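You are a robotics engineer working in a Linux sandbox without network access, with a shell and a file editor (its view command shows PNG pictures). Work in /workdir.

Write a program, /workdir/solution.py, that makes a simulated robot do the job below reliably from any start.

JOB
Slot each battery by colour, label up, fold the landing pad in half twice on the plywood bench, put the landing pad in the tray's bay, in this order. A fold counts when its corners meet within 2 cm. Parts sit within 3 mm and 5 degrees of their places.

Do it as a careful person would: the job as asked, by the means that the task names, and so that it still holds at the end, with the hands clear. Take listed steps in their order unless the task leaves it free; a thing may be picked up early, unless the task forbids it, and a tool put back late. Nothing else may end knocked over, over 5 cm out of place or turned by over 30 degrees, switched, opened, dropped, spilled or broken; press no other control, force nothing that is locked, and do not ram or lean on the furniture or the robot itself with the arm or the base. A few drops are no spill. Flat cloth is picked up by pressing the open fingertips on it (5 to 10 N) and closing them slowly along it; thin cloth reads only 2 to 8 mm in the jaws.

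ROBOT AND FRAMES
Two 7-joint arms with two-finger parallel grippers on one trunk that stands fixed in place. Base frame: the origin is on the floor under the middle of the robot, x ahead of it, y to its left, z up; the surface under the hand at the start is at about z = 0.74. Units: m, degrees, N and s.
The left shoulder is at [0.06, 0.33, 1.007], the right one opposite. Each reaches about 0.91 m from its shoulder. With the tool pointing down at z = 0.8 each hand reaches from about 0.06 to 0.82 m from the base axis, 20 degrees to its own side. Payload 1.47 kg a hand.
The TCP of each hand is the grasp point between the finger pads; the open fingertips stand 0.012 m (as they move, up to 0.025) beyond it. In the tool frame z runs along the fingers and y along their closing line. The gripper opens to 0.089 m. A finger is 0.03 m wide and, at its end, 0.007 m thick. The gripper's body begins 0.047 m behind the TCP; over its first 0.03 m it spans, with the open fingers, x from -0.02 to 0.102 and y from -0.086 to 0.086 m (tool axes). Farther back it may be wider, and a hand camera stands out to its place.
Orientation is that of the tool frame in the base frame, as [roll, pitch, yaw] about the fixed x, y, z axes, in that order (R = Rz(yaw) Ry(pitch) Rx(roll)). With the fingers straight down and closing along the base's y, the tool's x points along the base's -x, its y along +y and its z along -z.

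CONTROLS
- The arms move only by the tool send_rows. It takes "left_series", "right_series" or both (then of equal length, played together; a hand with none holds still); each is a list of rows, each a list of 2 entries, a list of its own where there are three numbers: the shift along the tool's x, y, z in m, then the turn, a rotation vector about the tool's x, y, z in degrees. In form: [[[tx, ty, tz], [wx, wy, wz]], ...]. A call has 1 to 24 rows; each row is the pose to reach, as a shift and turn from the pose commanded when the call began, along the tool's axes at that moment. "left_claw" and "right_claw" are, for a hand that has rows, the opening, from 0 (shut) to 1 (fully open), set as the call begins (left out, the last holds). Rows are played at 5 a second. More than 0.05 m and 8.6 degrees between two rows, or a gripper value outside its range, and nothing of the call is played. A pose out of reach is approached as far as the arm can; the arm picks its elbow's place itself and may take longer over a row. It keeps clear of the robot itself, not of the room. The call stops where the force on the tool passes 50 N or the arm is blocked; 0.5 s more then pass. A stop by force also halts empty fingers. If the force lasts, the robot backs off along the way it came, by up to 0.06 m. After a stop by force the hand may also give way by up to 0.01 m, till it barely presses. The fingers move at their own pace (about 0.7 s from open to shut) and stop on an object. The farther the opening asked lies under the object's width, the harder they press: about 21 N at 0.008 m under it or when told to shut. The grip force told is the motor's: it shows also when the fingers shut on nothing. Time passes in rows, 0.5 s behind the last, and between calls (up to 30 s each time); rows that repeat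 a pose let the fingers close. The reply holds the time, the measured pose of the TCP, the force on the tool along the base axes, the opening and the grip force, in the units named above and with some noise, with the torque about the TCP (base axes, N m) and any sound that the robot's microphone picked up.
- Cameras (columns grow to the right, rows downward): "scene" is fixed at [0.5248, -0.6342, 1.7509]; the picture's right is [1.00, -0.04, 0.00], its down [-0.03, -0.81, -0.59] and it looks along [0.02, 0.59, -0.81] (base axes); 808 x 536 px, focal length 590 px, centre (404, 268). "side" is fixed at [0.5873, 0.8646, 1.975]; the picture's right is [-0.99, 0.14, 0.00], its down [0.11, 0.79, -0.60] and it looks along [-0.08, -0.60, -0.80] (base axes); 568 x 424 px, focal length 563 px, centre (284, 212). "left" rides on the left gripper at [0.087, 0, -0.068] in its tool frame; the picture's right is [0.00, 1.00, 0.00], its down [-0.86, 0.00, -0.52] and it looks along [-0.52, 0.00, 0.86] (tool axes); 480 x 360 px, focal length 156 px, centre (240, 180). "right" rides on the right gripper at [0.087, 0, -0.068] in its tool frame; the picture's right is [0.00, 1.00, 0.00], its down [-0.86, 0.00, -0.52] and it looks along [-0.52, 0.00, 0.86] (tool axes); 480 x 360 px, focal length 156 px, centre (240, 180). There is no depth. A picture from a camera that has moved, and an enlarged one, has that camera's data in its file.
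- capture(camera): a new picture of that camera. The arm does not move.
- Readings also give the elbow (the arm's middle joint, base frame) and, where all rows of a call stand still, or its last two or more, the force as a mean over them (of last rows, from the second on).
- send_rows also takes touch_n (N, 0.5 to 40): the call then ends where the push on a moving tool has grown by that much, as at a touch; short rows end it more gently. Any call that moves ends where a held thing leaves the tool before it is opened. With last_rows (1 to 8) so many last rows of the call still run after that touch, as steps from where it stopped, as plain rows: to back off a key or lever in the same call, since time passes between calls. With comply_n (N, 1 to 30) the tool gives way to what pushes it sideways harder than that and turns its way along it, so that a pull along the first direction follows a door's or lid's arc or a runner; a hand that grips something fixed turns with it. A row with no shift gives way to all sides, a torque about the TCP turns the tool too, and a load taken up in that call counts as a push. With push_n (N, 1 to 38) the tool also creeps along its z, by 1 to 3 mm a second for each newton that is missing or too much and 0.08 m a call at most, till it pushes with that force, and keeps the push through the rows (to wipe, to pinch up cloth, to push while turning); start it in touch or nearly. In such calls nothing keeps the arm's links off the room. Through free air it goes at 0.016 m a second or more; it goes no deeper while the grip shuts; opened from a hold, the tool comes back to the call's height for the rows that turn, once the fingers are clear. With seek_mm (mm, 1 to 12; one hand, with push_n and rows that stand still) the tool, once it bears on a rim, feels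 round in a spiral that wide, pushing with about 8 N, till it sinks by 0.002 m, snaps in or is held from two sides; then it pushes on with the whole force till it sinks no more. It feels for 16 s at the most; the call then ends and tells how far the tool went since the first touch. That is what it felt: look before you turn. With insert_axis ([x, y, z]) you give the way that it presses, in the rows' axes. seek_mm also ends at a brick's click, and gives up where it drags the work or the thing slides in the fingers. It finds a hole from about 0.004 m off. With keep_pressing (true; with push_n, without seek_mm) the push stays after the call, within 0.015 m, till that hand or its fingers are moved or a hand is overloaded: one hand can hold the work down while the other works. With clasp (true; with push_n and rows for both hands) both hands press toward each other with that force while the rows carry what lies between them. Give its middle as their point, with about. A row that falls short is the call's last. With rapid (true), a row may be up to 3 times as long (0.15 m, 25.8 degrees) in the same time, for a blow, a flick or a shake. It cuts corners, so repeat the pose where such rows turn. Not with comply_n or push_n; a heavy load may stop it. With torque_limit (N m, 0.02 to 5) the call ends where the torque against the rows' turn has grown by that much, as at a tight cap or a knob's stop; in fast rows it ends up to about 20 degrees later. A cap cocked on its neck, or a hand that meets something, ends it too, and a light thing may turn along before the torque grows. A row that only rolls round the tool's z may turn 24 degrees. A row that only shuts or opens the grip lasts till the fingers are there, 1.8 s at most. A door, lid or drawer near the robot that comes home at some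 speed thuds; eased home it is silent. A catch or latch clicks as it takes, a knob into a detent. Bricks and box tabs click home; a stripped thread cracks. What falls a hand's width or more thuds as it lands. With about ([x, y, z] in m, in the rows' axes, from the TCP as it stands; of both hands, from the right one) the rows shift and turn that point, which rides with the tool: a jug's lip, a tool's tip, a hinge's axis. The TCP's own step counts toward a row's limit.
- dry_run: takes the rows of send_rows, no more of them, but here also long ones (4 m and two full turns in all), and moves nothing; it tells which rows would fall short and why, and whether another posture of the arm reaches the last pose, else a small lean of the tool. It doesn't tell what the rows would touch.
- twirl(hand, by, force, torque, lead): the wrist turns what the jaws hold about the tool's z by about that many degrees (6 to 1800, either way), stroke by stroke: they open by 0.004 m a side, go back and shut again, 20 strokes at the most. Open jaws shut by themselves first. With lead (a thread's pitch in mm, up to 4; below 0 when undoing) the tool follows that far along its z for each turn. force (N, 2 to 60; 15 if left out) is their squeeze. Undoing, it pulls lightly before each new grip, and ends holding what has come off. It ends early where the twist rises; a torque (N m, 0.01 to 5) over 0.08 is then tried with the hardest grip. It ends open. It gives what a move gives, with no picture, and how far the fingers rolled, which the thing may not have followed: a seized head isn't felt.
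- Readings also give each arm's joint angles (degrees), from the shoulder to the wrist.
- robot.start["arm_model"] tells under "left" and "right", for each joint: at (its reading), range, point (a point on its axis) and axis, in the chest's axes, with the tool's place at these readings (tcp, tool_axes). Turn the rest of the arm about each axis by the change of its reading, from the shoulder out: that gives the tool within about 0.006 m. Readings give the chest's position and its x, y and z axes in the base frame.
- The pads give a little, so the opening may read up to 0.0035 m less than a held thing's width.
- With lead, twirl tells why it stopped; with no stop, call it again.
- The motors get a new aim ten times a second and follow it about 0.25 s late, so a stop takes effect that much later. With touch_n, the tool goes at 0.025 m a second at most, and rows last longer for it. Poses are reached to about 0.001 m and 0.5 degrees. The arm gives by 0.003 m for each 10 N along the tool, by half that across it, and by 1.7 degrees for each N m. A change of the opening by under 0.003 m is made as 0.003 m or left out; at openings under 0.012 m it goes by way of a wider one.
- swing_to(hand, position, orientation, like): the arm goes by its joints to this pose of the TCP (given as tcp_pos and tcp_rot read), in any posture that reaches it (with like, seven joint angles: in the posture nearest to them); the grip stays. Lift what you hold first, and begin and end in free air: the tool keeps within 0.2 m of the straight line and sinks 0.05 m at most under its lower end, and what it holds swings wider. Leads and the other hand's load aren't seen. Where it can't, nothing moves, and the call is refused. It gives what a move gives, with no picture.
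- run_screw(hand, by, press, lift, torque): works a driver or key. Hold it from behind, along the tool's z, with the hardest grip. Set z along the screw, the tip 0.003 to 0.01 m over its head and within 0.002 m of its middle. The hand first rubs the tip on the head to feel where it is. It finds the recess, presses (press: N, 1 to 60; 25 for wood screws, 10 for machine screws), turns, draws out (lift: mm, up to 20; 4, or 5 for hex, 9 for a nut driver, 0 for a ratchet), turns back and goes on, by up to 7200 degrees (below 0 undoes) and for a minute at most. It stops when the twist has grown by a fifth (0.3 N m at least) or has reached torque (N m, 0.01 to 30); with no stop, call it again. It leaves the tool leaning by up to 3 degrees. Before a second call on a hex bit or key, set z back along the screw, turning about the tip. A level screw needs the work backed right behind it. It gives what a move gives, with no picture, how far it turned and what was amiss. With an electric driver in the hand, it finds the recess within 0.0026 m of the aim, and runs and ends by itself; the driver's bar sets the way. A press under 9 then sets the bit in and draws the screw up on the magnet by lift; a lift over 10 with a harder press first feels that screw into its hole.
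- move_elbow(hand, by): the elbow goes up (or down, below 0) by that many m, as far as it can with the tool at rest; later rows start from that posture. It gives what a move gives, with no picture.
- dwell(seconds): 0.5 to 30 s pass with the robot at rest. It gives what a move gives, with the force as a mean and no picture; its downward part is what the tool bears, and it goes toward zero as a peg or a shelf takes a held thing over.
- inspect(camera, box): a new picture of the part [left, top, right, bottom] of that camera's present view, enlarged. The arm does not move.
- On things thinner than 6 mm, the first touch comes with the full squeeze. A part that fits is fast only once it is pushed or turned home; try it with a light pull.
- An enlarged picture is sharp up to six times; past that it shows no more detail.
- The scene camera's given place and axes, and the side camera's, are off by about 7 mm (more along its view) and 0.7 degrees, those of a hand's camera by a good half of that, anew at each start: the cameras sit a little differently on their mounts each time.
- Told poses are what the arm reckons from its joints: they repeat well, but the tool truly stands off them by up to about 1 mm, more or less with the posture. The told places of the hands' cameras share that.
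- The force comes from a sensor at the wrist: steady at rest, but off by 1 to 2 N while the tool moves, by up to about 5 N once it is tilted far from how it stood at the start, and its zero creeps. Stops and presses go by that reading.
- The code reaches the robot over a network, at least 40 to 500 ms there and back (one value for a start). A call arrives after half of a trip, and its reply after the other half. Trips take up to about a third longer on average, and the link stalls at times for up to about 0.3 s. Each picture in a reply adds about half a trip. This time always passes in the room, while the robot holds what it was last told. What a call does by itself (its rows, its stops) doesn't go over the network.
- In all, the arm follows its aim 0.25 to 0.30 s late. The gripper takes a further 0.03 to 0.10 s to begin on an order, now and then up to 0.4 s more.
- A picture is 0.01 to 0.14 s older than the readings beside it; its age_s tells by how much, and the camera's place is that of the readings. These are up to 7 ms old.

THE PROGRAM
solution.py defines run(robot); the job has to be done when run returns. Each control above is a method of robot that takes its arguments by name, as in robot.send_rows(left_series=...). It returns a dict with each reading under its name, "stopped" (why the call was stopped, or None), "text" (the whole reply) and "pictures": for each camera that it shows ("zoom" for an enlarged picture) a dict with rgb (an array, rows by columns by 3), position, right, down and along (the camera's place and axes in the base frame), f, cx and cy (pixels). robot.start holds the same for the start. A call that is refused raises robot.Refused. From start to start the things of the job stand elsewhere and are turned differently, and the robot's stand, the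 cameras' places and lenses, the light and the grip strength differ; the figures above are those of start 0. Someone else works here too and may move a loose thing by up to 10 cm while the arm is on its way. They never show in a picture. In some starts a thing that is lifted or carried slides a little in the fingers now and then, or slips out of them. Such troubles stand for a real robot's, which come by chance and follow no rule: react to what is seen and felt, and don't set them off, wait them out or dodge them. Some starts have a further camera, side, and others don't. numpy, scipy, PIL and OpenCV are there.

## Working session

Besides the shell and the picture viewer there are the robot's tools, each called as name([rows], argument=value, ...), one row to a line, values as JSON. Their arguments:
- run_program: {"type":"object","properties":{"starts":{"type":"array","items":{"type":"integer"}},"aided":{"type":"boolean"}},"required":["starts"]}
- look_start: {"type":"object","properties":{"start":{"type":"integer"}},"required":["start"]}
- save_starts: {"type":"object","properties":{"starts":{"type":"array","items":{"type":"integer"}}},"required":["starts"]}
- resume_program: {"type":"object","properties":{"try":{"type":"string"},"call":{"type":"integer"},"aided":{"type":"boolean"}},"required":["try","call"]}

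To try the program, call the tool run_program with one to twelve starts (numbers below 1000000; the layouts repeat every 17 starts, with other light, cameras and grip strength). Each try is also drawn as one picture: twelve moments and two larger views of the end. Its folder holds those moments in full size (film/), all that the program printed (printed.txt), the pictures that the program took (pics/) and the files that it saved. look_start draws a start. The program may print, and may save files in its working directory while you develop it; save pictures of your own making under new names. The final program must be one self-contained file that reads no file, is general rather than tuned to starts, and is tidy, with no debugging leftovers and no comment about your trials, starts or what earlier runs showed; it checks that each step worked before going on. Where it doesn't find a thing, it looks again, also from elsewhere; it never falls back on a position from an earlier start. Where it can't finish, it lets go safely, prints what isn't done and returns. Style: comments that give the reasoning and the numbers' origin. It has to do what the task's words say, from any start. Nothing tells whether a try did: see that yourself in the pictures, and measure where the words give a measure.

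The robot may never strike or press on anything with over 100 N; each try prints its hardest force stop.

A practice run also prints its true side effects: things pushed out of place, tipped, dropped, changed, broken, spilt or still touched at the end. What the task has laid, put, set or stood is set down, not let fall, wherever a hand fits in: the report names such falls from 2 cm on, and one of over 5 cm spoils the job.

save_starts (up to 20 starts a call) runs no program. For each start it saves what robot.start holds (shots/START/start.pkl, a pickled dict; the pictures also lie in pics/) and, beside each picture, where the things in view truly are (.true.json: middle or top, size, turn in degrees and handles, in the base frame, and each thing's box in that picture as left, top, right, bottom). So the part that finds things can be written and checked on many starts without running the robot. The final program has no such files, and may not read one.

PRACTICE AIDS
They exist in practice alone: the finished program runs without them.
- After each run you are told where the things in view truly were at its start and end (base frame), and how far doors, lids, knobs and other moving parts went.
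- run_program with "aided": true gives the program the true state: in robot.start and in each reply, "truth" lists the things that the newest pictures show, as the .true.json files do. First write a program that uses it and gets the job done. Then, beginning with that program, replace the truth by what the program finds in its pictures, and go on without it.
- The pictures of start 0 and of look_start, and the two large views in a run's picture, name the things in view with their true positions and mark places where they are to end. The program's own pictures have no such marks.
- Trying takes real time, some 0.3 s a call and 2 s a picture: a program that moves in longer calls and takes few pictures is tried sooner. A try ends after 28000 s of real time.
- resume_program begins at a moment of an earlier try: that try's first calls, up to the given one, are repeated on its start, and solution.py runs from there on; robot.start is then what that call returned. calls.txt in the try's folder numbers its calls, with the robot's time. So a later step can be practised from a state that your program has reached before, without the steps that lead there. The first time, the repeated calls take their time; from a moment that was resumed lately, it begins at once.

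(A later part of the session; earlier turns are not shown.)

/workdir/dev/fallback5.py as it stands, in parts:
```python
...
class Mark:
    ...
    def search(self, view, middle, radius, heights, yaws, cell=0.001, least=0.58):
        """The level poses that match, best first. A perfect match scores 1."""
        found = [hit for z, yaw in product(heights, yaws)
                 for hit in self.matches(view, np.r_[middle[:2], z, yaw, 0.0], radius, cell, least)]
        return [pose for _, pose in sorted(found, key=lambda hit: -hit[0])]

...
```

```bash
cd /workdir && cat > /tmp/i.py <<'E'
import re,glob,numpy as np
A=[];per={}
for f in sorted(glob.glob('/workdir/runs/*/log.txt')):
    run=f.split('/')[-2]
    if int(run[:3])<85: continue
    yaw=None; L=open(f).read().split('\n')
    for i,l in enumerate(L):
        m=re.search(r' r: \[[^\]]*\] \[([^\]]*)\]',l)
        if m: yaw=float(m.group(1).split(',')[2])
        if 'inspect' in l and 'look<look<' in l.replace('_hl2<','') and 'carry_and_insert' in l and 'fit L' in L[i+1]:
            m=re.search(r'\[(.*)\] (\d+)',L[i+1]); v=[float(x) for x in m.group(1).split()]
            ax=np.array([np.cos(np.radians(yaw)),np.sin(np.radians(yaw))])
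            al=v[0]*ax[0]+v[1]*ax[1]; ac=v[0]*ax[1]-v[1]*ax[0]
            A.append((al,ac,int(m.group(2)))); per.setdefault(run,[]).append(A[-1])
A=np.array(A); print(len(A),len(per))
print('along pct',np.percentile(A[:,0],[0,1,5,25,50,75,95,99,100]).round(2))
print('across pct',np.percentile(A[:,1],[0,1,5,25,50,75,95,99,100]).round(2))
print('support',np.bincount(A[:,2].astype(int)))
print('per-start median along',np.sort([np.median(np.array(v)[:,0]) for v in per.values()]).round(1))
print('per-start first across',np.sort([np.median(np.array(v)[::2,1]) for v in per.values()]).round(1))
print('per-start median support',np.sort([np.median(np.array(v)[:,2]) for v in per.values()]))
print([tuple(a.round(1).tolist()) for a in A if abs(a[0])>1.5 or abs(a[1])>2 or a[2]<5])
E
python /tmp/i.py; cat > /tmp/j.py <<'E'
import glob,os,json,cv2,numpy as np
ims=[]
for s,ts in ((4011,(70.5,141.6)),(4015,(75.6,95.1)),(4018,(116.7,)),(4016,(89.2,)),(4014,(123.3,143.2,241.6))):
    d=f'/workdir/runs/105_start{s}'
    calls=[l.split() for l in open(d+'/calls.txt')]
    pics=[f for f in sorted(glob.glob(d+'/pics/*.png')) if not os.path.basename(f).startswith('000')]
    T=[float(c[1]) for c in calls if c[3] in('capture','inspect')]
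    for t in ts:
        j=T.index(t)-1
        im=cv2.resize(cv2.imread(pics[j]),(426,320)); cv2.putText(im,f'{s} {T[j]}',(3,14),0,0.5,(0,255,255),1); ims.append(im)
cv2.imwrite('/tmp/m.png',np.vstack([np.hstack(ims[i:i+3]) for i in range(0,9,3)]))
E
python /tmp/j.py
```

```text
557 60
along pct [-2.55 -1.5  -0.65  0.15  0.58  0.97  1.67  3.24  3.92]
across pct [-1.89 -1.48 -1.13 -0.53 -0.1   0.37  1.19  1.76  2.44]
support [  0   0   0   1   2  12  76  19 226  34  67   6  15   7  10  13  69]
per-start median along [-0.1  0.   0.   0.1  0.2  0.2  0.3  0.3  0.3  0.3  0.3  0.3  0.4  0.4
  0.5  0.5  0.5  0.5  0.5  0.5  0.5  0.5  0.5  0.5  0.5  0.5  0.6  0.6
  0.6  0.6  0.6  0.6  0.6  0.6  0.7  0.7  0.7  0.7  0.7  0.7  0.7  0.7
  0.7  0.7  0.8  0.8  0.8  0.8  0.8  0.8  0.9  0.9  0.9  1.   1.   1.
  1.   1.1  1.1  1.2]
per-start first across [-1.4 -1.4 -1.1 -1.1 -1.  -1.  -1.  -0.9 -0.8 -0.8 -0.6 -0.6 -0.6 -0.5
 -0.5 -0.5 -0.4 -0.4 -0.4 -0.4 -0.3 -0.3 -0.3 -0.3 -0.3 -0.2 -0.2 -0.2
 -0.2 -0.1 -0.1 -0.1 -0.1 -0.1 -0.   0.1  0.1  0.1  0.2  0.2  0.3  0.4
  0.4  0.5  0.6  0.6  0.7  0.7  0.7  0.8  0.8  0.8  0.9  0.9  1.   1.
  1.2  1.2  1.2  1.3]
per-start median support [ 6.   6.   6.   6.   6.   6.   6.   8.   8.   8.   8.   8.   8.   8.
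  8.   8.   8.   8.   8.   8.   8.   8.   8.   8.   8.   8.   8.   8.
  8.   8.   8.   8.   8.   8.   9.   9.   9.5 10.  10.  10.  10.  10.
 10.  10.  12.  14.  15.5 15.5 16.  16.  16.  16.  16.  16.  16.  16.
 16.  16.  16.  16. ]
[(-2.0, 0.4, 12.0), (3.8, 0.3, 8.0), (3.3, 0.7, 8.0), (1.6, -0.2, 16.0), (1.5, -0.3, 10.0), (-1.6, 1.8, 11.0), (2.4, -0.3, 12.0), (1.6, -0.2, 16.0), (-1.3, 2.4, 11.0), (1.7, -0.2, 16.0), (3.2, 0.9, 8.0), (2.7, 0.9, 11.0), (-2.6, -0.7, 9.0), (1.5, 0.1, 12.0), (-2.4, -0.4, 10.0), (-2.1, -0.4, 9.0), (0.3, 2.4, 11.0), (1.8, -0.9, 10.0), (1.7, 0.7, 9.0), (1.8, 0.9, 6.0), (1.8, 0.7, 6.0), (1.9, -0.3, 5.0), (1.7, -0.9, 7.0), (1.6, -1.4, 8.0), (1.9, 1.2, 6.0), (1.5, 0.5, 8.0), (2.0, -0.9, 8.0), (1.9, -0.8, 12.0), (-0.5, 1.3, 3.0), (-2.2, -0.4, 10.0), (3.1, -0.4, 6.0), (1.7, 0.7, 12.0), (0.6, 2.0, 5.0), (2.4, -0.7, 11.0), (1.9, 0.8, 8.0), (-0.8, -0.8, 4.0), (2.5, 0.3, 8.0), (3.0, 1.1, 5.0), (1.6, -0.5, 6.0), (0.3, 2.4, 6.0), (1.8, -1.0, 12.0), (2.0, -1.2, 12.0), (-0.1, 2.1, 5.0), (3.3, 0.1, 9.0), (3.6, -0.9, 6.0), (1.9, 1.4, 8.0), (3.9, 0.5, 7.0), (2.0, -1.0, 8.0), (3.6, 0.1, 7.0), (1.6, -0.7, 8.0), (0.4, -1.7, 4.0)]
```

View /tmp/m.png

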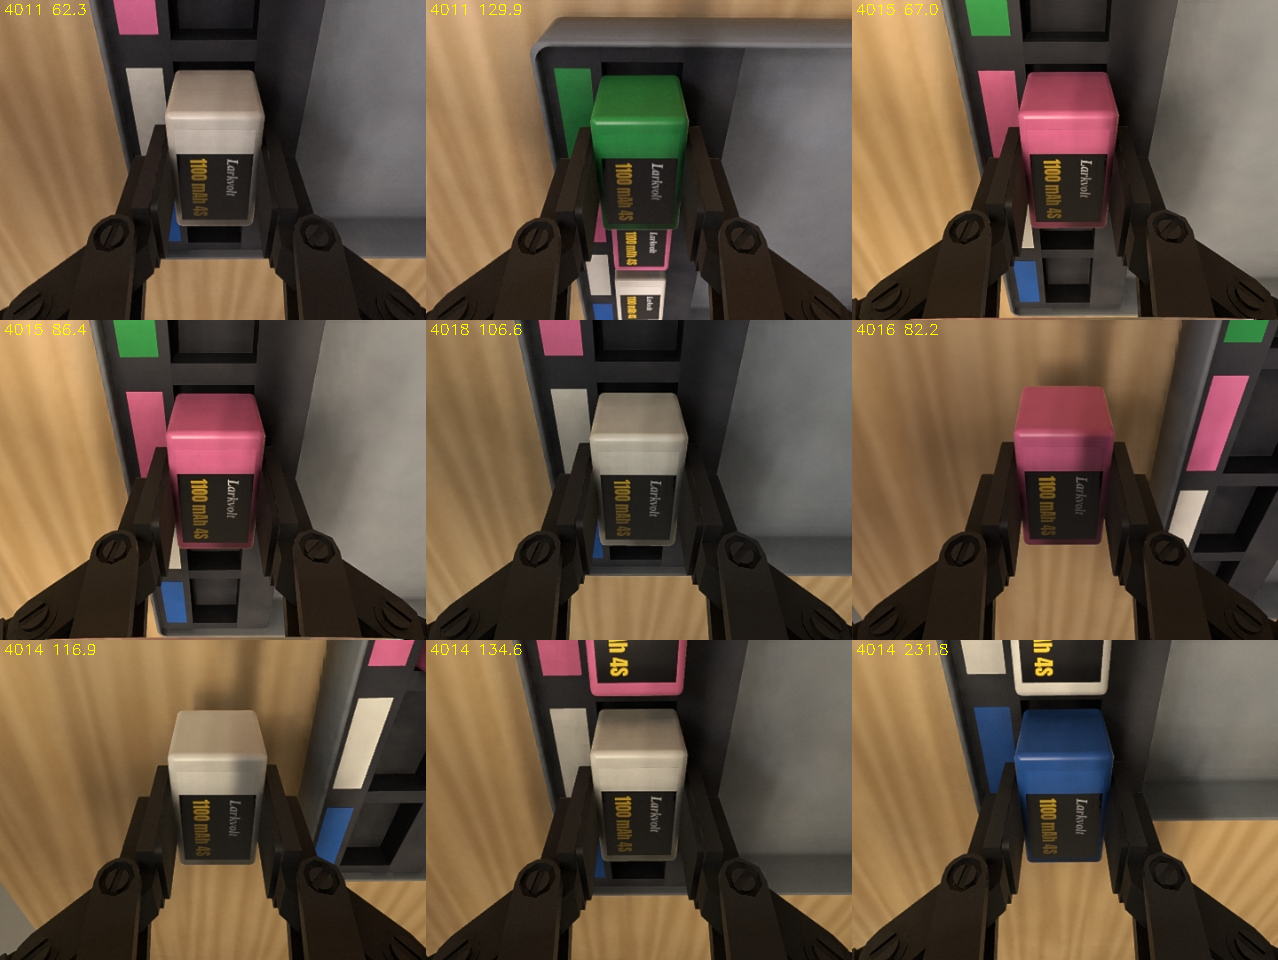

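```bash
cd /workdir && cmp solution.py dev/fallback5.py && echo same && wc -l solution.py src/*.py && cat build.sh && cat src/d_packs.py
```

```text
same
  1445 solution.py
    84 src/a_head.py
   272 src/b_vision.py
   216 src/c_arms.py
   356 src/d_packs.py
   481 src/e_pad.py
    36 src/f_main.py
  2890 total
#!/bin/bash
# build.sh final | dev [extra.py...]
cd /workdir
if [ "$1" = final ]; then cat src/*.py > solution.py; else shift; cat src/*.py "$@" dev/wrap.py dev/trace.py > solution.py; fi
cd /tmp && python -c "import sys; sys.path.insert(0,'/workdir'); import solution"
# ---------------------------------------------------------------- the packs

Tray = namedtuple("Tray", "pose chromas")
Grip = namedtuple("Grip", "hand pose width")

HOVER = BENCH + 0.11             # the fingertips clear a slotted pack by 4 cm
GRIP_BELOW_TOP = 0.016           # a slotted pack stands 19 mm out of the foam
CARRY_FLOOR = TRAY_RIM + 0.007   # a carried pack's underside: low, so that a slip does no harm
LANE_X = -0.075                  # in the tray's frame: bare bench between the tray and the robot
TRIES = 28                       # a pack needs one, and up to three more for each slip or shift
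# Places of the right camera, 0.3 m over the packs, that between them see all the bench aslant.
SURVEY = [(0.42, -0.03), (0.42, 0.17), (0.42, -0.3), (0.6, 0.05), (0.58, 0.22), (0.62, -0.25),
          (0.3, 0.0)]


def find_tray(arms):
    """Find the colour strips, and calibrate the right camera on them."""
    for xy in ((0.56, -0.25), (0.52, -0.45), (0.52, -0.05)):
        arms.swing("right", hand_pose(xy, 1.02, -180))
        hits = STRIPS.search(arms.look("right"), np.array(xy), 0.35, [FOAM], range(-42, 43, 3),
                             cell=0.002)
        if not hits:
            continue
        # Three sides and three heights tell the camera's shift from its turn.
        stations = [camera_at(point_on(hits[0], *offset), yaw) for offset, yaw in (
            ((0, -0.06, 0.27), -270), ((0.02, 0, 0.19), -180), ((0.03, 0.15, 0.15), -90),
            ((0, 0.06, 0.27), -90))]
        pose = calibrate(arms, "right", STRIPS, hits[0], stations, (0.04, 0.16))
        if pose is not None:
            view = arms.look("right")
            return Tray(pose, [chroma(view.colour(pose, (-0.005, 0.005), (y - 0.02, y + 0.02)))
                               for y in SLOT_Y])
    raise Unfinished("I can't find the tray")


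def survey(arms, tray, wanted, near=None):
    """Look from place after place till the wanted packs are seen: {slot: label pose}."""
    first = [] if near is None else [near[:2] + (-0.08, 0.12), near[:2] + (0.05, 0.15)]
    found = {}
    for x, y in first + SURVEY:
        station = within_reach("right", camera_at(np.array([x, y, BENCH + 0.33]), -90))
        arms.travel("right", station, HOVER, opening=FULL_OPENING)
        view = arms.look("right")
        for pack in packs_in(view, view.place[:2] + (0.1, -0.08), 0.25, tray.chromas):
            found.setdefault(pack.slot, pack.label)
        if set(wanted) <= set(found):
            break
    return {slot: found[slot] for slot in wanted if slot in found}


def calibrate_left(arms, labels):
    """Calibrate the left camera on the label that is nearest to it. True if that worked."""
    label = min(labels.values(), key=lambda pose: np.linalg.norm(pose[:2] - SHOULDER["left"]))
    stations = [camera_at(label[:3] + (-0.1, -0.04, 0.2), 90)]
    stations += [hand_pose(label, HOVER, yaw) for yaw in (90, 180, 270)]
    arms.park("right")
    done = calibrate(arms, "left", LABEL, label, stations, 0.05) is not None
    arms.park("left")
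    return done


def finger_room(grip, tray, others):
    """The gap between the open fingers (30 by 7 mm) and the tray or the other packs."""
    inner, outer = grip.width / 2 + 0.007, grip.width / 2 + 0.014
    corners = list(product((-FINGER / 2, 0, FINGER / 2), (-outer, -inner, inner, outer), [TIP]))
    points = grip.pose[:3] + attitude(grip.pose).apply(corners)
    xs, ys = np.outer(PACK[:2], (-0.5, 0.5))
    gaps = [outside(points, label, xs - LABEL_OFFSET, ys) for label in others]
    if grip.pose[2] - TIP < FOAM:
        gaps.append(outside(points, tray.pose, TRAY_X, TRAY_Y))
    return min(gaps, default=1.0)


def grips_on(label):
    """All grips on a pack. The first is the one for slotting: right hand, upright, across it.

    The others only serve to bring it nearer: by its ends, with the left hand, or leaning round
    the jaws' closing line, which keeps the pads flat on the pack and adds up to 0.14 m of reach.
    """
    top = middle_of(label)
    for lean, hand, turn in product((0, 20, 35), ("right", "left"), (0, 180, 90, 270)):
        yaw = 90 * SIDE[hand] + wrapped(label[3] - 90, 180) + SIDE[hand] * turn
        yaw = SIDE[hand] * (SIDE[hand] * yaw % 360)
        if abs(yaw) < 300:
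            pose = hand_pose(top, 0, yaw, leaning(lean, yaw + 180))
            pose[:3] = top - (0, 0, GRIP_BELOW_TOP) - attitude(pose).apply([0, 0, TIP])
            yield Grip(hand, pose, PACK[0] if turn % 180 else PACK[1])


def choose_grip(label, tray, others):
    """The first grip within reach that has room for the fingers, and its place in that order."""
    grips = [(rank, grip) for rank, grip in enumerate(grips_on(label))
             if overreach(grip.hand, grip.pose) < 0]
    if not grips:
        raise Unfinished("a pack lies out of reach")
    return max(grips, key=lambda item: (min(finger_room(item[1], tray, others), 0.001), -item[0]))


def look_closely(arms, tray, slot, label):
    """The label's exact pose, seen from the right hand hovering over it; None if it is gone."""
    yaw = -90 + wrapped(label[3] - 90, 180)
    station = hand_pose(middle_of(label), HOVER + label[2] - BENCH - PACK[2], yaw)
    if overreach("right", station) > 0:
        station = within_reach("right", hand_pose(station, station[2] + 0.03, -90))
    arms.travel("right", station, HOVER, opening=0.048)
    view = arms.look("right", label, 0.06)
    for pack in packs_in(view, label, 0.04, tray.chromas, (BENCH, POCKET_FLOOR, FOAM)):
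        if pack.slot == slot:
            pose, support, _ = LABEL.fit(view, pack.label, (0, 1, 2, 3, 4))
            # On the bench its height and pitch are known, which sharpens the rest.
            if abs(pose[2] - BENCH - PACK[2]) < 0.003:
                pose, support, _ = LABEL.fit(view, np.r_[pose[:2], BENCH + PACK[2], pose[3], 0])
            return pose if support >= 10 else None
    return None


def take(arms, grip):
    """Lower the open fingers round a pack and shut them. True if they hold its width."""
    hand, above = grip.hand, at_height(grip.pose, grip.pose[2] + 0.03)
    arms.travel(hand, above, max(HOVER, above[2]), opening=grip.width + 0.014)
    if not arms.move(hand, grip.pose, grip.pose, touch_n=4):
        arms.set_opening(hand, 0)
        if abs(arms.width(hand) - grip.width) < 0.004:
            return True
    let_go(arms, hand, grip.width)
    return False


def let_go(arms, hand, width):
    arms.set_opening(hand, width + 0.011)
    arms.move(hand, at_height(arms.aims[hand], max(HOVER, arms.aims[hand][2] + 0.03)))


def set_down(arms, grip):
    """Lower the held pack till the bench takes it, and let go."""
    if arms.width(grip.hand) > 0.02:
        arms.move(grip.hand, at_height(arms.aims[grip.hand], BENCH + 0.035), step=0.005, touch_n=3)
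    let_go(arms, grip.hand, grip.width)


def bring_nearer(arms, tray, grip, label):
    """Move a pack that is awkward to take onto the lane. Returns where it should be now."""
    spot = point_on(tray.pose, LANE_X - 0.02, TRAY_Y[1])
    if grip.hand == "left":
        spot[1] = max(spot[1], -0.15)   # the left arm reaches no farther across
        arms.park("right")
    if take(arms, grip):
        # From the tray's rim or foam it rises by 2 cm, to come free of whatever it leans on.
        high = at_height(grip.pose, grip.pose[2] + max(CARRY_FLOOR + PACK[2] - label[2], 0.02))
        there = high + np.r_[spot[:2] - middle_of(label)[:2], np.zeros(4)]
        arms.move(grip.hand, high, np.r_[there[0], high[1:]], there, step=0.03)
        label = label + np.r_[arms.pose(grip.hand)[:2] - grip.pose[:2], np.zeros(3)]
        label[2] = BENCH + PACK[2]
        set_down(arms, grip)
    if grip.hand == "left":
        arms.park("left")
    return label


def find_tumbled(arms, near, known):
    """Look at a place from all round, for a pack that has fallen and doesn't lie label up."""
    views, spot = [], np.r_[near[:2], FOAM]
    for yaw in range(0, -360, -45):
        # From here the camera looks 47 degrees aslant, and so sees the sides of things too.
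        station = hand_pose(spot[:2] - 0.09 * unit(yaw), HOVER + 0.01, yaw)
        arms.travel("right", within_reach("right", station), HOVER, opening=FULL_OPENING)
        views.append(arms.look("right", spot, 0.08))
    arms.unwind("right", within_reach("right", hand_pose(spot, BENCH + 0.22, -180)))
    return tumbled_label(views, print_place(views, spot, 0.11, known))


def turn_label_up(arms, tray, label):
    """Take a tumbled pack by its ends, and set it down on the lane with the hand leaned.

    That rolls it round the jaws' closing line. The camera has to be on the label's side, so that
    it goes up; a lean of 58 degrees leaves the gripper's body 4 cm over the bench, and from 32
    degrees a pack falls flat by itself. Returns where the pack should be now.
    """
    along, _, normal = axes_of(label)
    middle = point_on(label, -LABEL_OFFSET, 0, -PACK[2] / 2)
    level = np.cross(along, (0, 0, 1))
    level *= np.copysign(1 / np.linalg.norm(level), level @ normal)
    down = np.cross(along, level)
    down *= -np.sign(down[2])
    rotation = Rotation.from_matrix(np.array([level, np.cross(down, level), down]).T)
    pose = pose_from(middle, rotation, -165)
    if outside(middle[None], tray.pose, TRAY_X, TRAY_Y) < 0:
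        pose[2] = max(pose[2], TRAY_RIM + 0.004)
    pose[:3] -= tips_at(PACK[0]) * down
    # Slotted packs are 12 mm apart, and a finger is 7 mm thick.
    above = pose - np.r_[0.035 * down, np.zeros(3)]
    arms.travel("right", above, HOVER, opening=PACK[0] + 0.007)
    arms.move("right", pose, pose, touch_n=4)
    arms.set_opening("right", 0)
    if abs(arms.width("right") - PACK[0]) > 0.004:
        let_go(arms, "right", PACK[0] - 0.004)
        return label[:5]
    # The hand leans along the lane; toward the robot its wrist would come up against the shoulder.
    spot = point_on(tray.pose, LANE_X - 0.04, SLOT_Y[0])
    lean = min(np.degrees(np.arctan2(normal @ level, -normal @ down)), 58)
    end = hand_pose(spot, BENCH + 0.045, -90, leaning(lean, 90))
    end[:3] -= attitude(end).apply([0, 0, tips_at(PACK[0])])
    high = BENCH + 0.095
    arms.move("right", at_height(pose, high), hand_pose((spot[0], pose[1]), high, pose[3]),
              hand_pose(spot, high - 0.02, -90), end, step=0.03)
    spot[:2] = arms.pose("right")[:2]
    if arms.width("right") > 0.02:
        arms.move("right", at_height(end, end[2] - 0.04), step=0.005, touch_n=3)
    let_go(arms, "right", PACK[0])
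    return np.r_[spot[:2], BENCH + PACK[2], 0, 0]


def find_again(arms, tray, slot, labels):
    """Look for a pack that isn't where it was last seen, and set it right if it has tumbled."""
    labels.update(survey(arms, tray, [slot], labels[slot]))
    if look_closely(arms, tray, slot, labels[slot]) is None:
        label = find_tumbled(arms, labels[slot], [labels[k] for k in labels if k != slot])
        if label is not None:
            labels[slot] = turn_label_up(arms, tray, label)


def seated(tray_pose, slot, floor=POCKET_FLOOR):
    """The label's pose when the pack is on this floor at its pocket, readable from the robot."""
    pocket = point_on(tray_pose, POCKET_X, SLOT_Y[slot] - LABEL_OFFSET)
    return np.r_[pocket[:2], floor + PACK[2], tray_pose[3] - 90, 0]


class Held:
    """A pack in the right hand. The jaws square and centre it; the hover told the rest."""

    def __init__(self, arms, label):
        self.arms, pose = arms, arms.pose("right")
        self.turn = round((label[3] - pose[3]) / 180) * 180
        self.offset = attitude(pose).inv().apply(label[:3] - pose[:3]) * (1, 0, 1)

    def label(self):
        pose = self.arms.pose("right")
        return np.r_[pose[:3] + attitude(pose).apply(self.offset), pose[3] + self.turn, 0]

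    def hand_for(self, label):
        pose = hand_pose(label, label[2], (label[3] - self.turn) % 360 - 360)
        pose[:3] -= attitude(pose).apply(self.offset)
        return pose

    def look(self):
        """A view of the pack and what is below it; None if it has slid or is gone."""
        if self.arms.width("right") < 0.02:
            return None
        expected = self.label()
        view = self.arms.look("right", expected, 0.06)
        # The label's far edge is seen at 55 degrees, where it blurs into the pack's end.
        seen, support, _ = LABEL.fit(view, expected, (0, 1), (0.003, 0.002, 0.0015), cone=51)
        along, across, _ = attitude(self.arms.pose("right")).inv().apply(seen[:3] - expected[:3])
        if support < 5 or abs(along) > 0.0015 or abs(across) > 0.002:
            return None
        # Sideways it can't have moved: that is the camera's own error, which the strips share.
        self.offset[1] += across
        return view


def carry_and_insert(arms, tray, slot, held):
    """Carry the held pack along the lane and lower it into its pocket. True if it went in."""
    over = held.hand_for(seated(tray.pose, slot, CARRY_FLOOR))
    lane = hand_pose(point_on(tray.pose, LANE_X, SLOT_Y[slot]), over[2], over[3])
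    start = at_height(arms.aims["right"], max(over[2], arms.aims["right"][2] + 0.02))
    corner = hand_pose((lane[0], start[1]), start[2], lane[3])
    if arms.move("right", start, corner, lane, step=0.03) or held.look() is None:
        return False
    top = held.hand_for(seated(tray.pose, slot, FOAM + 0.005))
    stopped = arms.move("right", over, top, step=0.03)
    for _ in range(3):
        view = None if stopped else held.look()
        if view is None:
            break
        # Strips seen more aslant than 42 degrees are partly behind the fingers.
        pose, support, _ = STRIPS.fit(view, tray.pose, (0, 1), cone=42)
        if support < 5:
            break
        top = held.hand_for(seated(pose, slot, FOAM + 0.005))
        bottom = held.hand_for(seated(pose, slot))
        arms.move("right", top, top)
        arms.move("right", at_height(bottom, bottom[2] - 0.003), step=0.003, touch_n=3)
        # A pack that has caught on the foam stops 14 mm short.
        if arms.pose("right")[2] < bottom[2] + 0.004:
            let_go(arms, "right", PACK[1])
            return True
        stopped = arms.move("right", top)
    if arms.width("right") > 0.02:
        high = over[2] + 0.015
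        arms.move("right", at_height(arms.aims["right"], high), at_height(lane, high), step=0.03)
    return False


def is_slotted(tray, slot, label):
    """Within 2.5 mm and 4 degrees of its place, a little inside what the job allows."""
    goal = seated(tray.pose, slot)
    return (label is not None and abs(wrapped(label[3] - goal[3], 180)) < 4 and abs(label[4]) < 4
            and np.abs(middle_of(label) - middle_of(goal)).max() < 0.0025)


def refind_tray(arms, tray):
    """The tray as it stands now: it is light, and a touch can shift it."""
    arms.travel("right", camera_at(point_on(tray.pose, -0.02, 0.1, 0.22), -90), HOVER)
    view = arms.look("right", tray.pose, (0.1, 0.2))
    hits = STRIPS.search(view, tray.pose, 0.12, [FOAM], tray.pose[3] + np.arange(-30, 31, 2),
                         cell=0.0015)
    return tray._replace(pose=STRIPS.fit(view, hits[0])[0]) if hits else find_tray(arms)


def slot_one(arms, tray, slot, labels):
    """One try at one pack. Updates labels with where it was last seen; True once it is in."""
    label = look_closely(arms, tray, slot, labels[slot])
    if label is None:
        find_again(arms, tray, slot, labels)
        return False
    labels[slot] = label
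    if is_slotted(tray, slot, label):
        return True
    rank, grip = choose_grip(label, tray, [labels[k] for k in labels if k != slot])
    if rank > 0 or abs(label[4]) > 2:
        labels[slot] = bring_nearer(arms, tray, grip, label)
    elif take(arms, grip):
        held = Held(arms, label)
        if carry_and_insert(arms, tray, slot, held):
            labels[slot] = seated(tray.pose, slot)
            return is_slotted(tray, slot, look_closely(arms, tray, slot, labels[slot]))
        labels[slot] = np.r_[held.label()[:2], BENCH + PACK[2], held.label()[3:]]
        set_down(arms, grip)
    return False


def slot_packs(arms, tray):
    """Slot all four packs, the nearest first so that none is carried over another."""
    slots = range(len(SLOT_Y))
    for _ in range(3):
        labels = survey(arms, tray, slots)
        if labels and calibrate_left(arms, labels):
            break
    else:
        raise Unfinished("I can't make out the packs")
    todo = set(slots)
    for _ in range(TRIES):
        if todo - set(labels):
            labels.update(survey(arms, tray, todo - set(labels)))
        if not todo & set(labels):
            break
        slot = min(todo & set(labels), key=lambda k: labels[k][0])
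        if slot_one(arms, tray, slot, labels):
            todo.remove(slot)
        else:
            tray = refind_tray(arms, tray)
    if todo:
        raise Unfinished(f"{len(todo)} of the packs aren't in their slots")
    return tray
```

```bash
cd /workdir && cat src/a_head.py src/b_vision.py
```

```text
"""Slot the flight packs by colour, fold the landing pad twice, lay it in the tray's bay.

Lengths are in m and angles in degrees, in the base frame. All places come from the two hand
cameras, which are first calibrated on the tray's colour strips and on a pack's label; the
constants are sizes of the things and of the robot.
"""
from collections import namedtuple
from contextlib import suppress
from copy import copy
from functools import lru_cache
from itertools import product

import cv2
import numpy as np
from scipy.ndimage import gaussian_filter1d
from scipy.optimize import least_squares
from scipy.spatial.transform import Rotation

# The robot, from its data sheet and its arm model.
BENCH = 0.74
SHOULDER = {"left": np.array([0.06, 0.33]), "right": np.array([0.06, -0.33])}
SHOULDER_Z = 1.007
SIDE = {"left": 1, "right": -1}
FULL_OPENING = 0.089
CAMERA_ON_TOOL = np.array([0.087, 0.0, -0.068])
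TOOL_DOWN = Rotation.from_euler("xyz", [180, 0, 180], degrees=True)
FINGER = 0.03    # its width
TIP = 0.025      # nearly shut fingertips stand this far beyond the TCP
WRIST = 0.247    # from the TCP back to the wrist's middle
REACH = 0.69     # from a shoulder to the wrist's middle, less 2 cm to spare

# The things, as measured in the cameras' pictures.
PACK = np.array([0.062, 0.034, 0.033])
LABEL_OFFSET = 0.0056             # from the pack's middle, along it
PAD = 0.33                        # the side of the spread landing pad
FOAM = BENCH + 0.030              # top of the foam, on which the colour strips lie
POCKET_FLOOR = BENCH + 0.016
BAY_FLOOR = BENCH + 0.004
TRAY_RIM = BENCH + 0.036
# The tray's frame has its origin amid the strips, and its x toward the bay.
TRAY_X, TRAY_Y = (-0.016, 0.344), (-0.155, 0.155)
SLOT_Y = 0.074 * np.array([1.5, 0.5, -0.5, -1.5])
POCKET_X = 0.031
BAY_X, BAY = 0.208, (0.264, 0.302)   # the bay's middle and its size


class Unfinished(Exception):
    """A step that could not be made to work."""


# ---------------------------------------------------------------- geometry

def wrapped(angle, period=360.0):
    return (angle + period / 2) % period - period / 2


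def unit(heading):
    return np.array([np.cos(np.radians(heading)), np.sin(np.radians(heading))])


def heading_of(vector):
    return np.degrees(np.arctan2(vector[1], vector[0]))


def frame(turn):
    """Rows: the directions ahead and to the left, turned by some degrees."""
    return np.array([unit(turn), unit(turn + 90)])


def axes_of(pose):
    """Rows x, y, z of a flat thing whose pose is (x, y, z, yaw, pitch), and maybe a roll too."""
    return Rotation.from_euler("ZYX"[:len(pose) - 3], pose[3:], degrees=True).as_matrix().T


def point_on(pose, x, y=0.0, z=0.0):
    return pose[:3] + np.array([x, y, z]) @ axes_of(pose)


def outside(points, pose, xs, ys):
    """How far the nearest of some points lies outside a rectangle in the frame of a pose."""
    x, y = frame(pose[3]) @ (points[:, :2] - pose[:2]).T
    return np.max([xs[0] - x, x - xs[1], ys[0] - y, y - ys[1]], axis=0).min()


# ---------------------------------------------------------------- pictures

class View:
    """A picture with its camera, corrected by the mount's error (shift, rotation vector)."""

    def __init__(self, picture, mount, gains):
        self.rgb = picture["rgb"].astype(np.float32) * np.float32(gains)
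        self.f = picture["f"]
        self.centre = np.array([picture["cx"], picture["cy"]]) - 0.5
        self.told_place = np.array(picture["position"])
        self.told_axes = np.array([picture[name] for name in ("right", "down", "along")])
        self.remount(mount)

    def remount(self, mount):
        self.mount = mount
        self.place = self.told_place + mount[:3] @ self.told_axes
        self.axes = Rotation.from_rotvec(-mount[3:], degrees=True).as_matrix() @ self.told_axes
        return self

    def project(self, points):
        d = (points - self.place) @ self.axes.T
        return self.centre + self.f * d[..., :2] / np.maximum(d[..., 2:], 1e-3)

    def on_plane(self, pixels, origin, normal):
        rays = (pixels - self.centre) / self.f @ self.axes[:2] + self.axes[2]
        return self.place + rays * ((origin - self.place) @ normal / (rays @ normal))[..., None]

    def sample(self, points):
        """Colours at a 2-D array of points; NaN outside the picture."""
        uv = self.project(points).astype(np.float32)
        return cv2.remap(self.rgb, uv[..., 0], uv[..., 1], cv2.INTER_LINEAR,
                         borderValue=(np.nan,) * 3)

    def plan(self, pose, xs, ys, cell):
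        """The colours and the points of a grid laid in the plane of a pose."""
        x, y = (np.arange(lo + cell / 2, hi, cell) for lo, hi in (xs, ys))
        axes = axes_of(pose)
        points = pose[:3] + x[:, None, None] * axes[0] + y[None, :, None] * axes[1]
        return self.sample(points), points

    def colour(self, pose, xs, ys):
        rgb = self.plan(pose, xs, ys, 0.001)[0].reshape(-1, 3)
        rgb = rgb[np.isfinite(rgb[:, 0])]
        return np.median(rgb, axis=0) if len(rgb) else np.ones(3)


def chroma(rgb):
    """Colour apart from brightness: (0, 0) for grey."""
    r, g, b = np.moveaxis(np.log(np.maximum(rgb, 4.0)), -1, 0)
    return np.stack([r - g, b - g], axis=-1)


def paint(rgb):
    """High on white, pink, green and blue, even in shadow; low on black and on yellow print."""
    r, g, b = np.moveaxis(rgb, -1, 0)
    return b + 2 * np.abs(r - 1.2 * g + 0.2 * b) + np.maximum(b - g, 0)


def wood_gains(view):
    """Channel gains that give the bench, the commonest bright thing in view, plywood's colour."""
    rgb = view.plan(np.array([0, 0, BENCH, 0, 0]), (0.3, 0.95), (-0.7, 0.5), 0.005)[0]
    rgb = rgb[np.isfinite(rgb[..., 0])]
    rgb = rgb[rgb[:, 1] > 0.75 * np.percentile(rgb[:, 1], 75)]
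    return np.array([190.0, 155.0, 110.0]) / np.median(rgb, axis=0)


def slopes(image, faint):
    """Gradients scaled to unit length, so that glare and shadow don't matter, unless faint."""
    image = cv2.GaussianBlur(image, (0, 0), 0.6)
    g = np.nan_to_num(np.dstack(np.gradient(image)))
    return (g / np.sqrt((g ** 2).sum(axis=2, keepdims=True) + faint ** 2)).astype(np.float32)


class Mark:
    """A flat pattern of known size: rectangles on a plain ground, each (x0, x1, y0, y1, shade).

    All of them make the template by which it is found; the sides of the first few, which are
    sharp, then give its pose to a fraction of a millimetre.
    """

    def __init__(self, ground, rectangles, sharp):
        self.ground, self.rectangles = ground, rectangles
        self.darker = ground[4] > rectangles[0][4]
        points, normals = [], []
        for x0, x1, y0, y1, _ in rectangles[:sharp]:
            for t in np.linspace(0.15, 0.85, 4):
                x, y = x0 + t * (x1 - x0), y0 + t * (y1 - y0)
                points += [(x0, y, 0), (x1, y, 0), (x, y0, 0), (x, y1, 0)]
                normals += [(-1, 0, 0), (1, 0, 0), (0, -1, 0), (0, 1, 0)]
        self.points, self.normals = np.array(points), np.array(normals, float)

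    @lru_cache
    def template(self, cell):
        x0, x1, y0, y1, shade = self.ground
        x, y = (np.arange(lo + cell / 2, hi, cell) for lo, hi in ((x0, x1), (y0, y1)))
        image = np.full((len(x), len(y)), shade, np.float32)
        for a, b, c, d, tone in self.rectangles:
            cover = np.outer(*(np.clip(np.minimum(t - lo, hi - t) / cell + 0.5, 0, 1)
                               for t, lo, hi in ((x, a, b), (y, c, d))))
            image += cover * (tone - image)
        g = np.dstack(np.gradient(image))
        return (g / np.linalg.norm(g, axis=2).sum()).astype(np.float32)

    def matches(self, view, pose, radius, cell, least):
        """(score, pose) wherever in a pose's plane the picture's slopes are the template's."""
        x0, x1, y0, y1, _ = self.ground
        rgb, points = view.plan(pose, (x0 - radius, x1 + radius), (y0 - radius, y1 + radius), cell)
        # The strongest channel is high for every paint, blue too, and low for black.
        score = cv2.matchTemplate(slopes(rgb.max(axis=2), 4.0), self.template(cell), cv2.TM_CCORR)
        peaks = (score > least) & (score == cv2.dilate(score, np.ones((9, 9))))
        corner = np.array([x0 + cell / 2, y0 + cell / 2, 0]) @ axes_of(pose)
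        return [(score[i, j], np.r_[points[i, j] - corner, pose[3:]])
                for i, j in np.argwhere(peaks)]

    def search(self, view, middle, radius, heights, yaws, cell=0.001, least=0.58):
        """The level poses that match, best first. A perfect match scores 1."""
        found = [hit for z, yaw in product(heights, yaws)
                 for hit in self.matches(view, np.r_[middle[:2], z, yaw, 0.0], radius, cell, least)]
        return [pose for _, pose in sorted(found, key=lambda hit: -hit[0])]

    def edges(self, view, pose, reach, cone=90):
        """Pixels of the steepest step within reach of each edge point, and which are real.

        Only points within cone degrees of straight below the camera count.
        """
        axes = axes_of(pose)
        points, normals = pose[:3] + self.points @ axes, self.normals @ axes
        across = np.linspace(-1.3, 1.3, 53) * reach
        lines = points[:, None] + across[None, :, None] * normals[:, None]
        along = np.cross(normals, axes[2])[:, None]
        profile = paint(np.mean([view.sample(lines + t * along)
                                 for t in np.linspace(-0.002, 0.002, 7)], axis=0))
        rays = view.place - points
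        steep = rays[:, 2] > np.cos(np.radians(cone)) * np.linalg.norm(rays, axis=1)
        inside = np.isfinite(profile).all(axis=1) & steep
        profile = np.nan_to_num(profile) * (1 if self.darker else -1)
        slope = gaussian_filter1d(profile, 2.0, axis=1, order=1)
        row, best = np.arange(len(points)), slope[:, 6:-6].argmax(axis=1) + 6
        a, b, c = (slope[row, best + k] for k in (-1, 0, 1))
        between = np.clip(0.5 * (a - c) / np.minimum(a - 2 * b + c, -1e-6), -1, 1)
        shift = across[best] + between * (across[1] - across[0])
        step = profile[row, best + 6] - profile[row, best - 6]
        return view.project(points + shift[:, None] * normals), inside & (step > 8)

    def solve(self, sightings, pose, free):
        """Least squares over the free ones of the pose's numbers and the mount's 6 behind them.

        Returns the pose, the mount, and how many edge points fit to 0.5 mm.
        """
        scale = np.r_[[0.004] * 3, [4.0] * (len(pose) - 3), [0.004] * 3, [0.4] * 3]
        first = np.r_[pose, sightings[0][0].mount]

        def state(step):
            x = first.copy()
            x[free] += step * scale[free]
            return x

        def misfit(step):
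            x = state(step)
            axes, errors = axes_of(x[:-6]), []
            for view, pixels, real in sightings:
                seen = (view.remount(x[-6:]).on_plane(pixels, x[:3], axes[2]) - x[:3]) @ axes.T
                errors.append(((seen - self.points) * self.normals).sum(axis=1)[real])
            # Edges are good to about 0.25 mm. The data sheet's 4 mm and 0.4 degrees for the
            # mount's error serve as its prior.
            return np.r_[np.concatenate(errors) / 0.00025, x[-6:] / scale[-6:], 0.1 * step]

        step = np.zeros(len(free))
        for loss in ("soft_l1", "cauchy"):
            step = least_squares(misfit, step, loss=loss).x
        x = state(step)
        return x[:-6], x[-6:], int((np.abs(misfit(step)[:-6 - len(free)]) < 2).sum())

    def fit(self, view, pose, free=(0, 1, 3), reaches=(0.0025, 0.002, 0.0015), cone=90):
        """The refined pose, the number of edge points that bear it out, and those points."""
        for reach in reaches:
            sighting = (view, *self.edges(view, pose, reach, cone))
            pose, _, support = self.solve([sighting], pose, list(free))
        return pose, support, sighting


# Four bright strips on black foam; a black label with a line of yellow print on a bright pack.
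STRIPS = Mark((-0.013, 0.06, -0.148, 0.148, 0.0),
              [(-0.0081, 0.0081, y - 0.0291, y + 0.0291, 1.0) for y in SLOT_Y], sharp=4)
YELLOW_PRINT = (-0.0166, 0.0166, -0.009, -0.0023)
LABEL = Mark((-0.035, 0.024, -0.0165, 0.0165, 1.0),
             [(-0.01923, 0.01923, -0.01382, 0.01382, 0.0), YELLOW_PRINT + (0.8,),
              (-0.0166, 0.0035, 0.004, 0.008, 0.4)], sharp=1)

Pack = namedtuple("Pack", "label slot")


def middle_of(label):
    """The middle of a pack's top, from its label's pose."""
    return point_on(label, -LABEL_OFFSET)


def slot_for(rgb, strip_chromas):
    """The strip that has this colour. Glare pales a colour but keeps its hue."""
    c = chroma(rgb)
    errors = [np.linalg.norm(c - s * np.clip(c @ s / (s @ s + 1e-9), 0.3, 1.6))
              for s in strip_chromas]
    return int(np.argmin(errors))


def packs_in(view, middle, radius, strip_chromas, floors=(BENCH,)):
    """The packs that lie label up on one of the floors, within radius of a point."""
    packs = []
    for label in LABEL.search(view, middle, radius, np.add(floors, PACK[2]), range(0, 360, 8)):
        if any(np.linalg.norm(label[:2] - pack.label[:2]) < 0.03 for pack in packs):
            continue
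        ink, black = (view.plan(label, YELLOW_PRINT[:2], ys, 0.001)[0].mean(axis=(0, 1))
                      for ys in (YELLOW_PRINT[2:], (0.0, 0.012)))
        body = view.colour(label, (-0.032, -0.022), (-0.012, 0.012))
        # A true label has yellow print, and beside that a part darker than the pack.
        ink_yellow, black_yellow = (rgb[:2].min() - rgb[2] for rgb in (ink, black))
        if ink_yellow > black_yellow + 20 and black_yellow < 15 and black.max() < 0.8 * body.max():
            packs.append(Pack(label, slot_for(body, strip_chromas)))
    return packs


def print_seen(view, known):
    """The view with only its yellow print left, less that of the packs whose labels are known."""
    c = chroma(view.rgb)
    # The print's chroma is about (0.2, -1.1); plywood has (0.2, -0.35), the pad (0.9, -1.2).
    mask = np.uint8((np.abs(c[..., 0] - 0.2) < 0.25) & (c[..., 1] < -0.7) & (view.rgb[..., 1] > 40))
    printed_half = (-0.022, -0.015), (0.022, -0.015), (0.022, 0), (-0.022, 0)
    for label in known:
        rim = np.array([point_on(label, x, y) for x, y in printed_half])
        cv2.fillConvexPoly(mask, np.int32(view.project(rim)), 0)
    result = copy(view)
    result.rgb = np.float32(mask)
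    return result


def print_place(views, near, radius, known):
    """The point in space at which most of the views see yellow print."""
    masks, peaks, span = [print_seen(view, known) for view in views], [], (-radius, radius)
    for z in np.arange(BENCH + 0.008, BENCH + 0.07, 0.004):
        plans = [mask.plan(np.r_[near[:2], z, 0, 0], span, span, 0.001) for mask in masks]
        votes = sum(np.sqrt(cv2.GaussianBlur(np.nan_to_num(seen), (0, 0), 7)) for seen, _ in plans)
        peaks.append((votes.max(), plans[0][1].reshape(-1, 3)[votes.argmax()]))
    return max(peaks, key=lambda peak: peak[0])[1]


def tumbled_label(views, place):
    """The pose, with its roll, of a label whose print is at a place; None if there is none.

    All tilts are tried, each in the views that would see the label less than 72 degrees aslant.
    """
    best, hits = 0, []
    for turn in product(range(0, 360, 12), (-24, 0, 24), range(-108, 109, 18)):
        pose = np.r_[place, turn]
        pose[:3] = point_on(pose, 0, -np.mean(YELLOW_PRINT[2:]))
        normal, found = axes_of(pose)[2], []
        for view in views:
            if normal @ (view.place - place) > 0.3 * np.linalg.norm(view.place - place):
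                matches = LABEL.matches(view, pose, 0.009, 0.0015, 0.4)
                found += [(*max(matches, key=lambda hit: hit[0]), view)] if matches else []
        total = sum(score - 0.4 for score, _, _ in found)
        if total > best:
            best, hits = total, found
    if len(hits) < 2:
        return None
    sightings = [LABEL.fit(view, pose, (0, 1, 2, 3), (0.003, 0.002))[2] for _, pose, view in hits]
    pose = np.mean([pose for _, pose, _ in hits], axis=0)
    for reach in (0.003, 0.002, 0.0015):
        pose, _, support = LABEL.solve(sightings, pose, list(range(6)))
        sightings = [(view, *LABEL.edges(view, pose, reach)) for _, _, view in hits]
    return pose if support >= len(LABEL.points) else None
```

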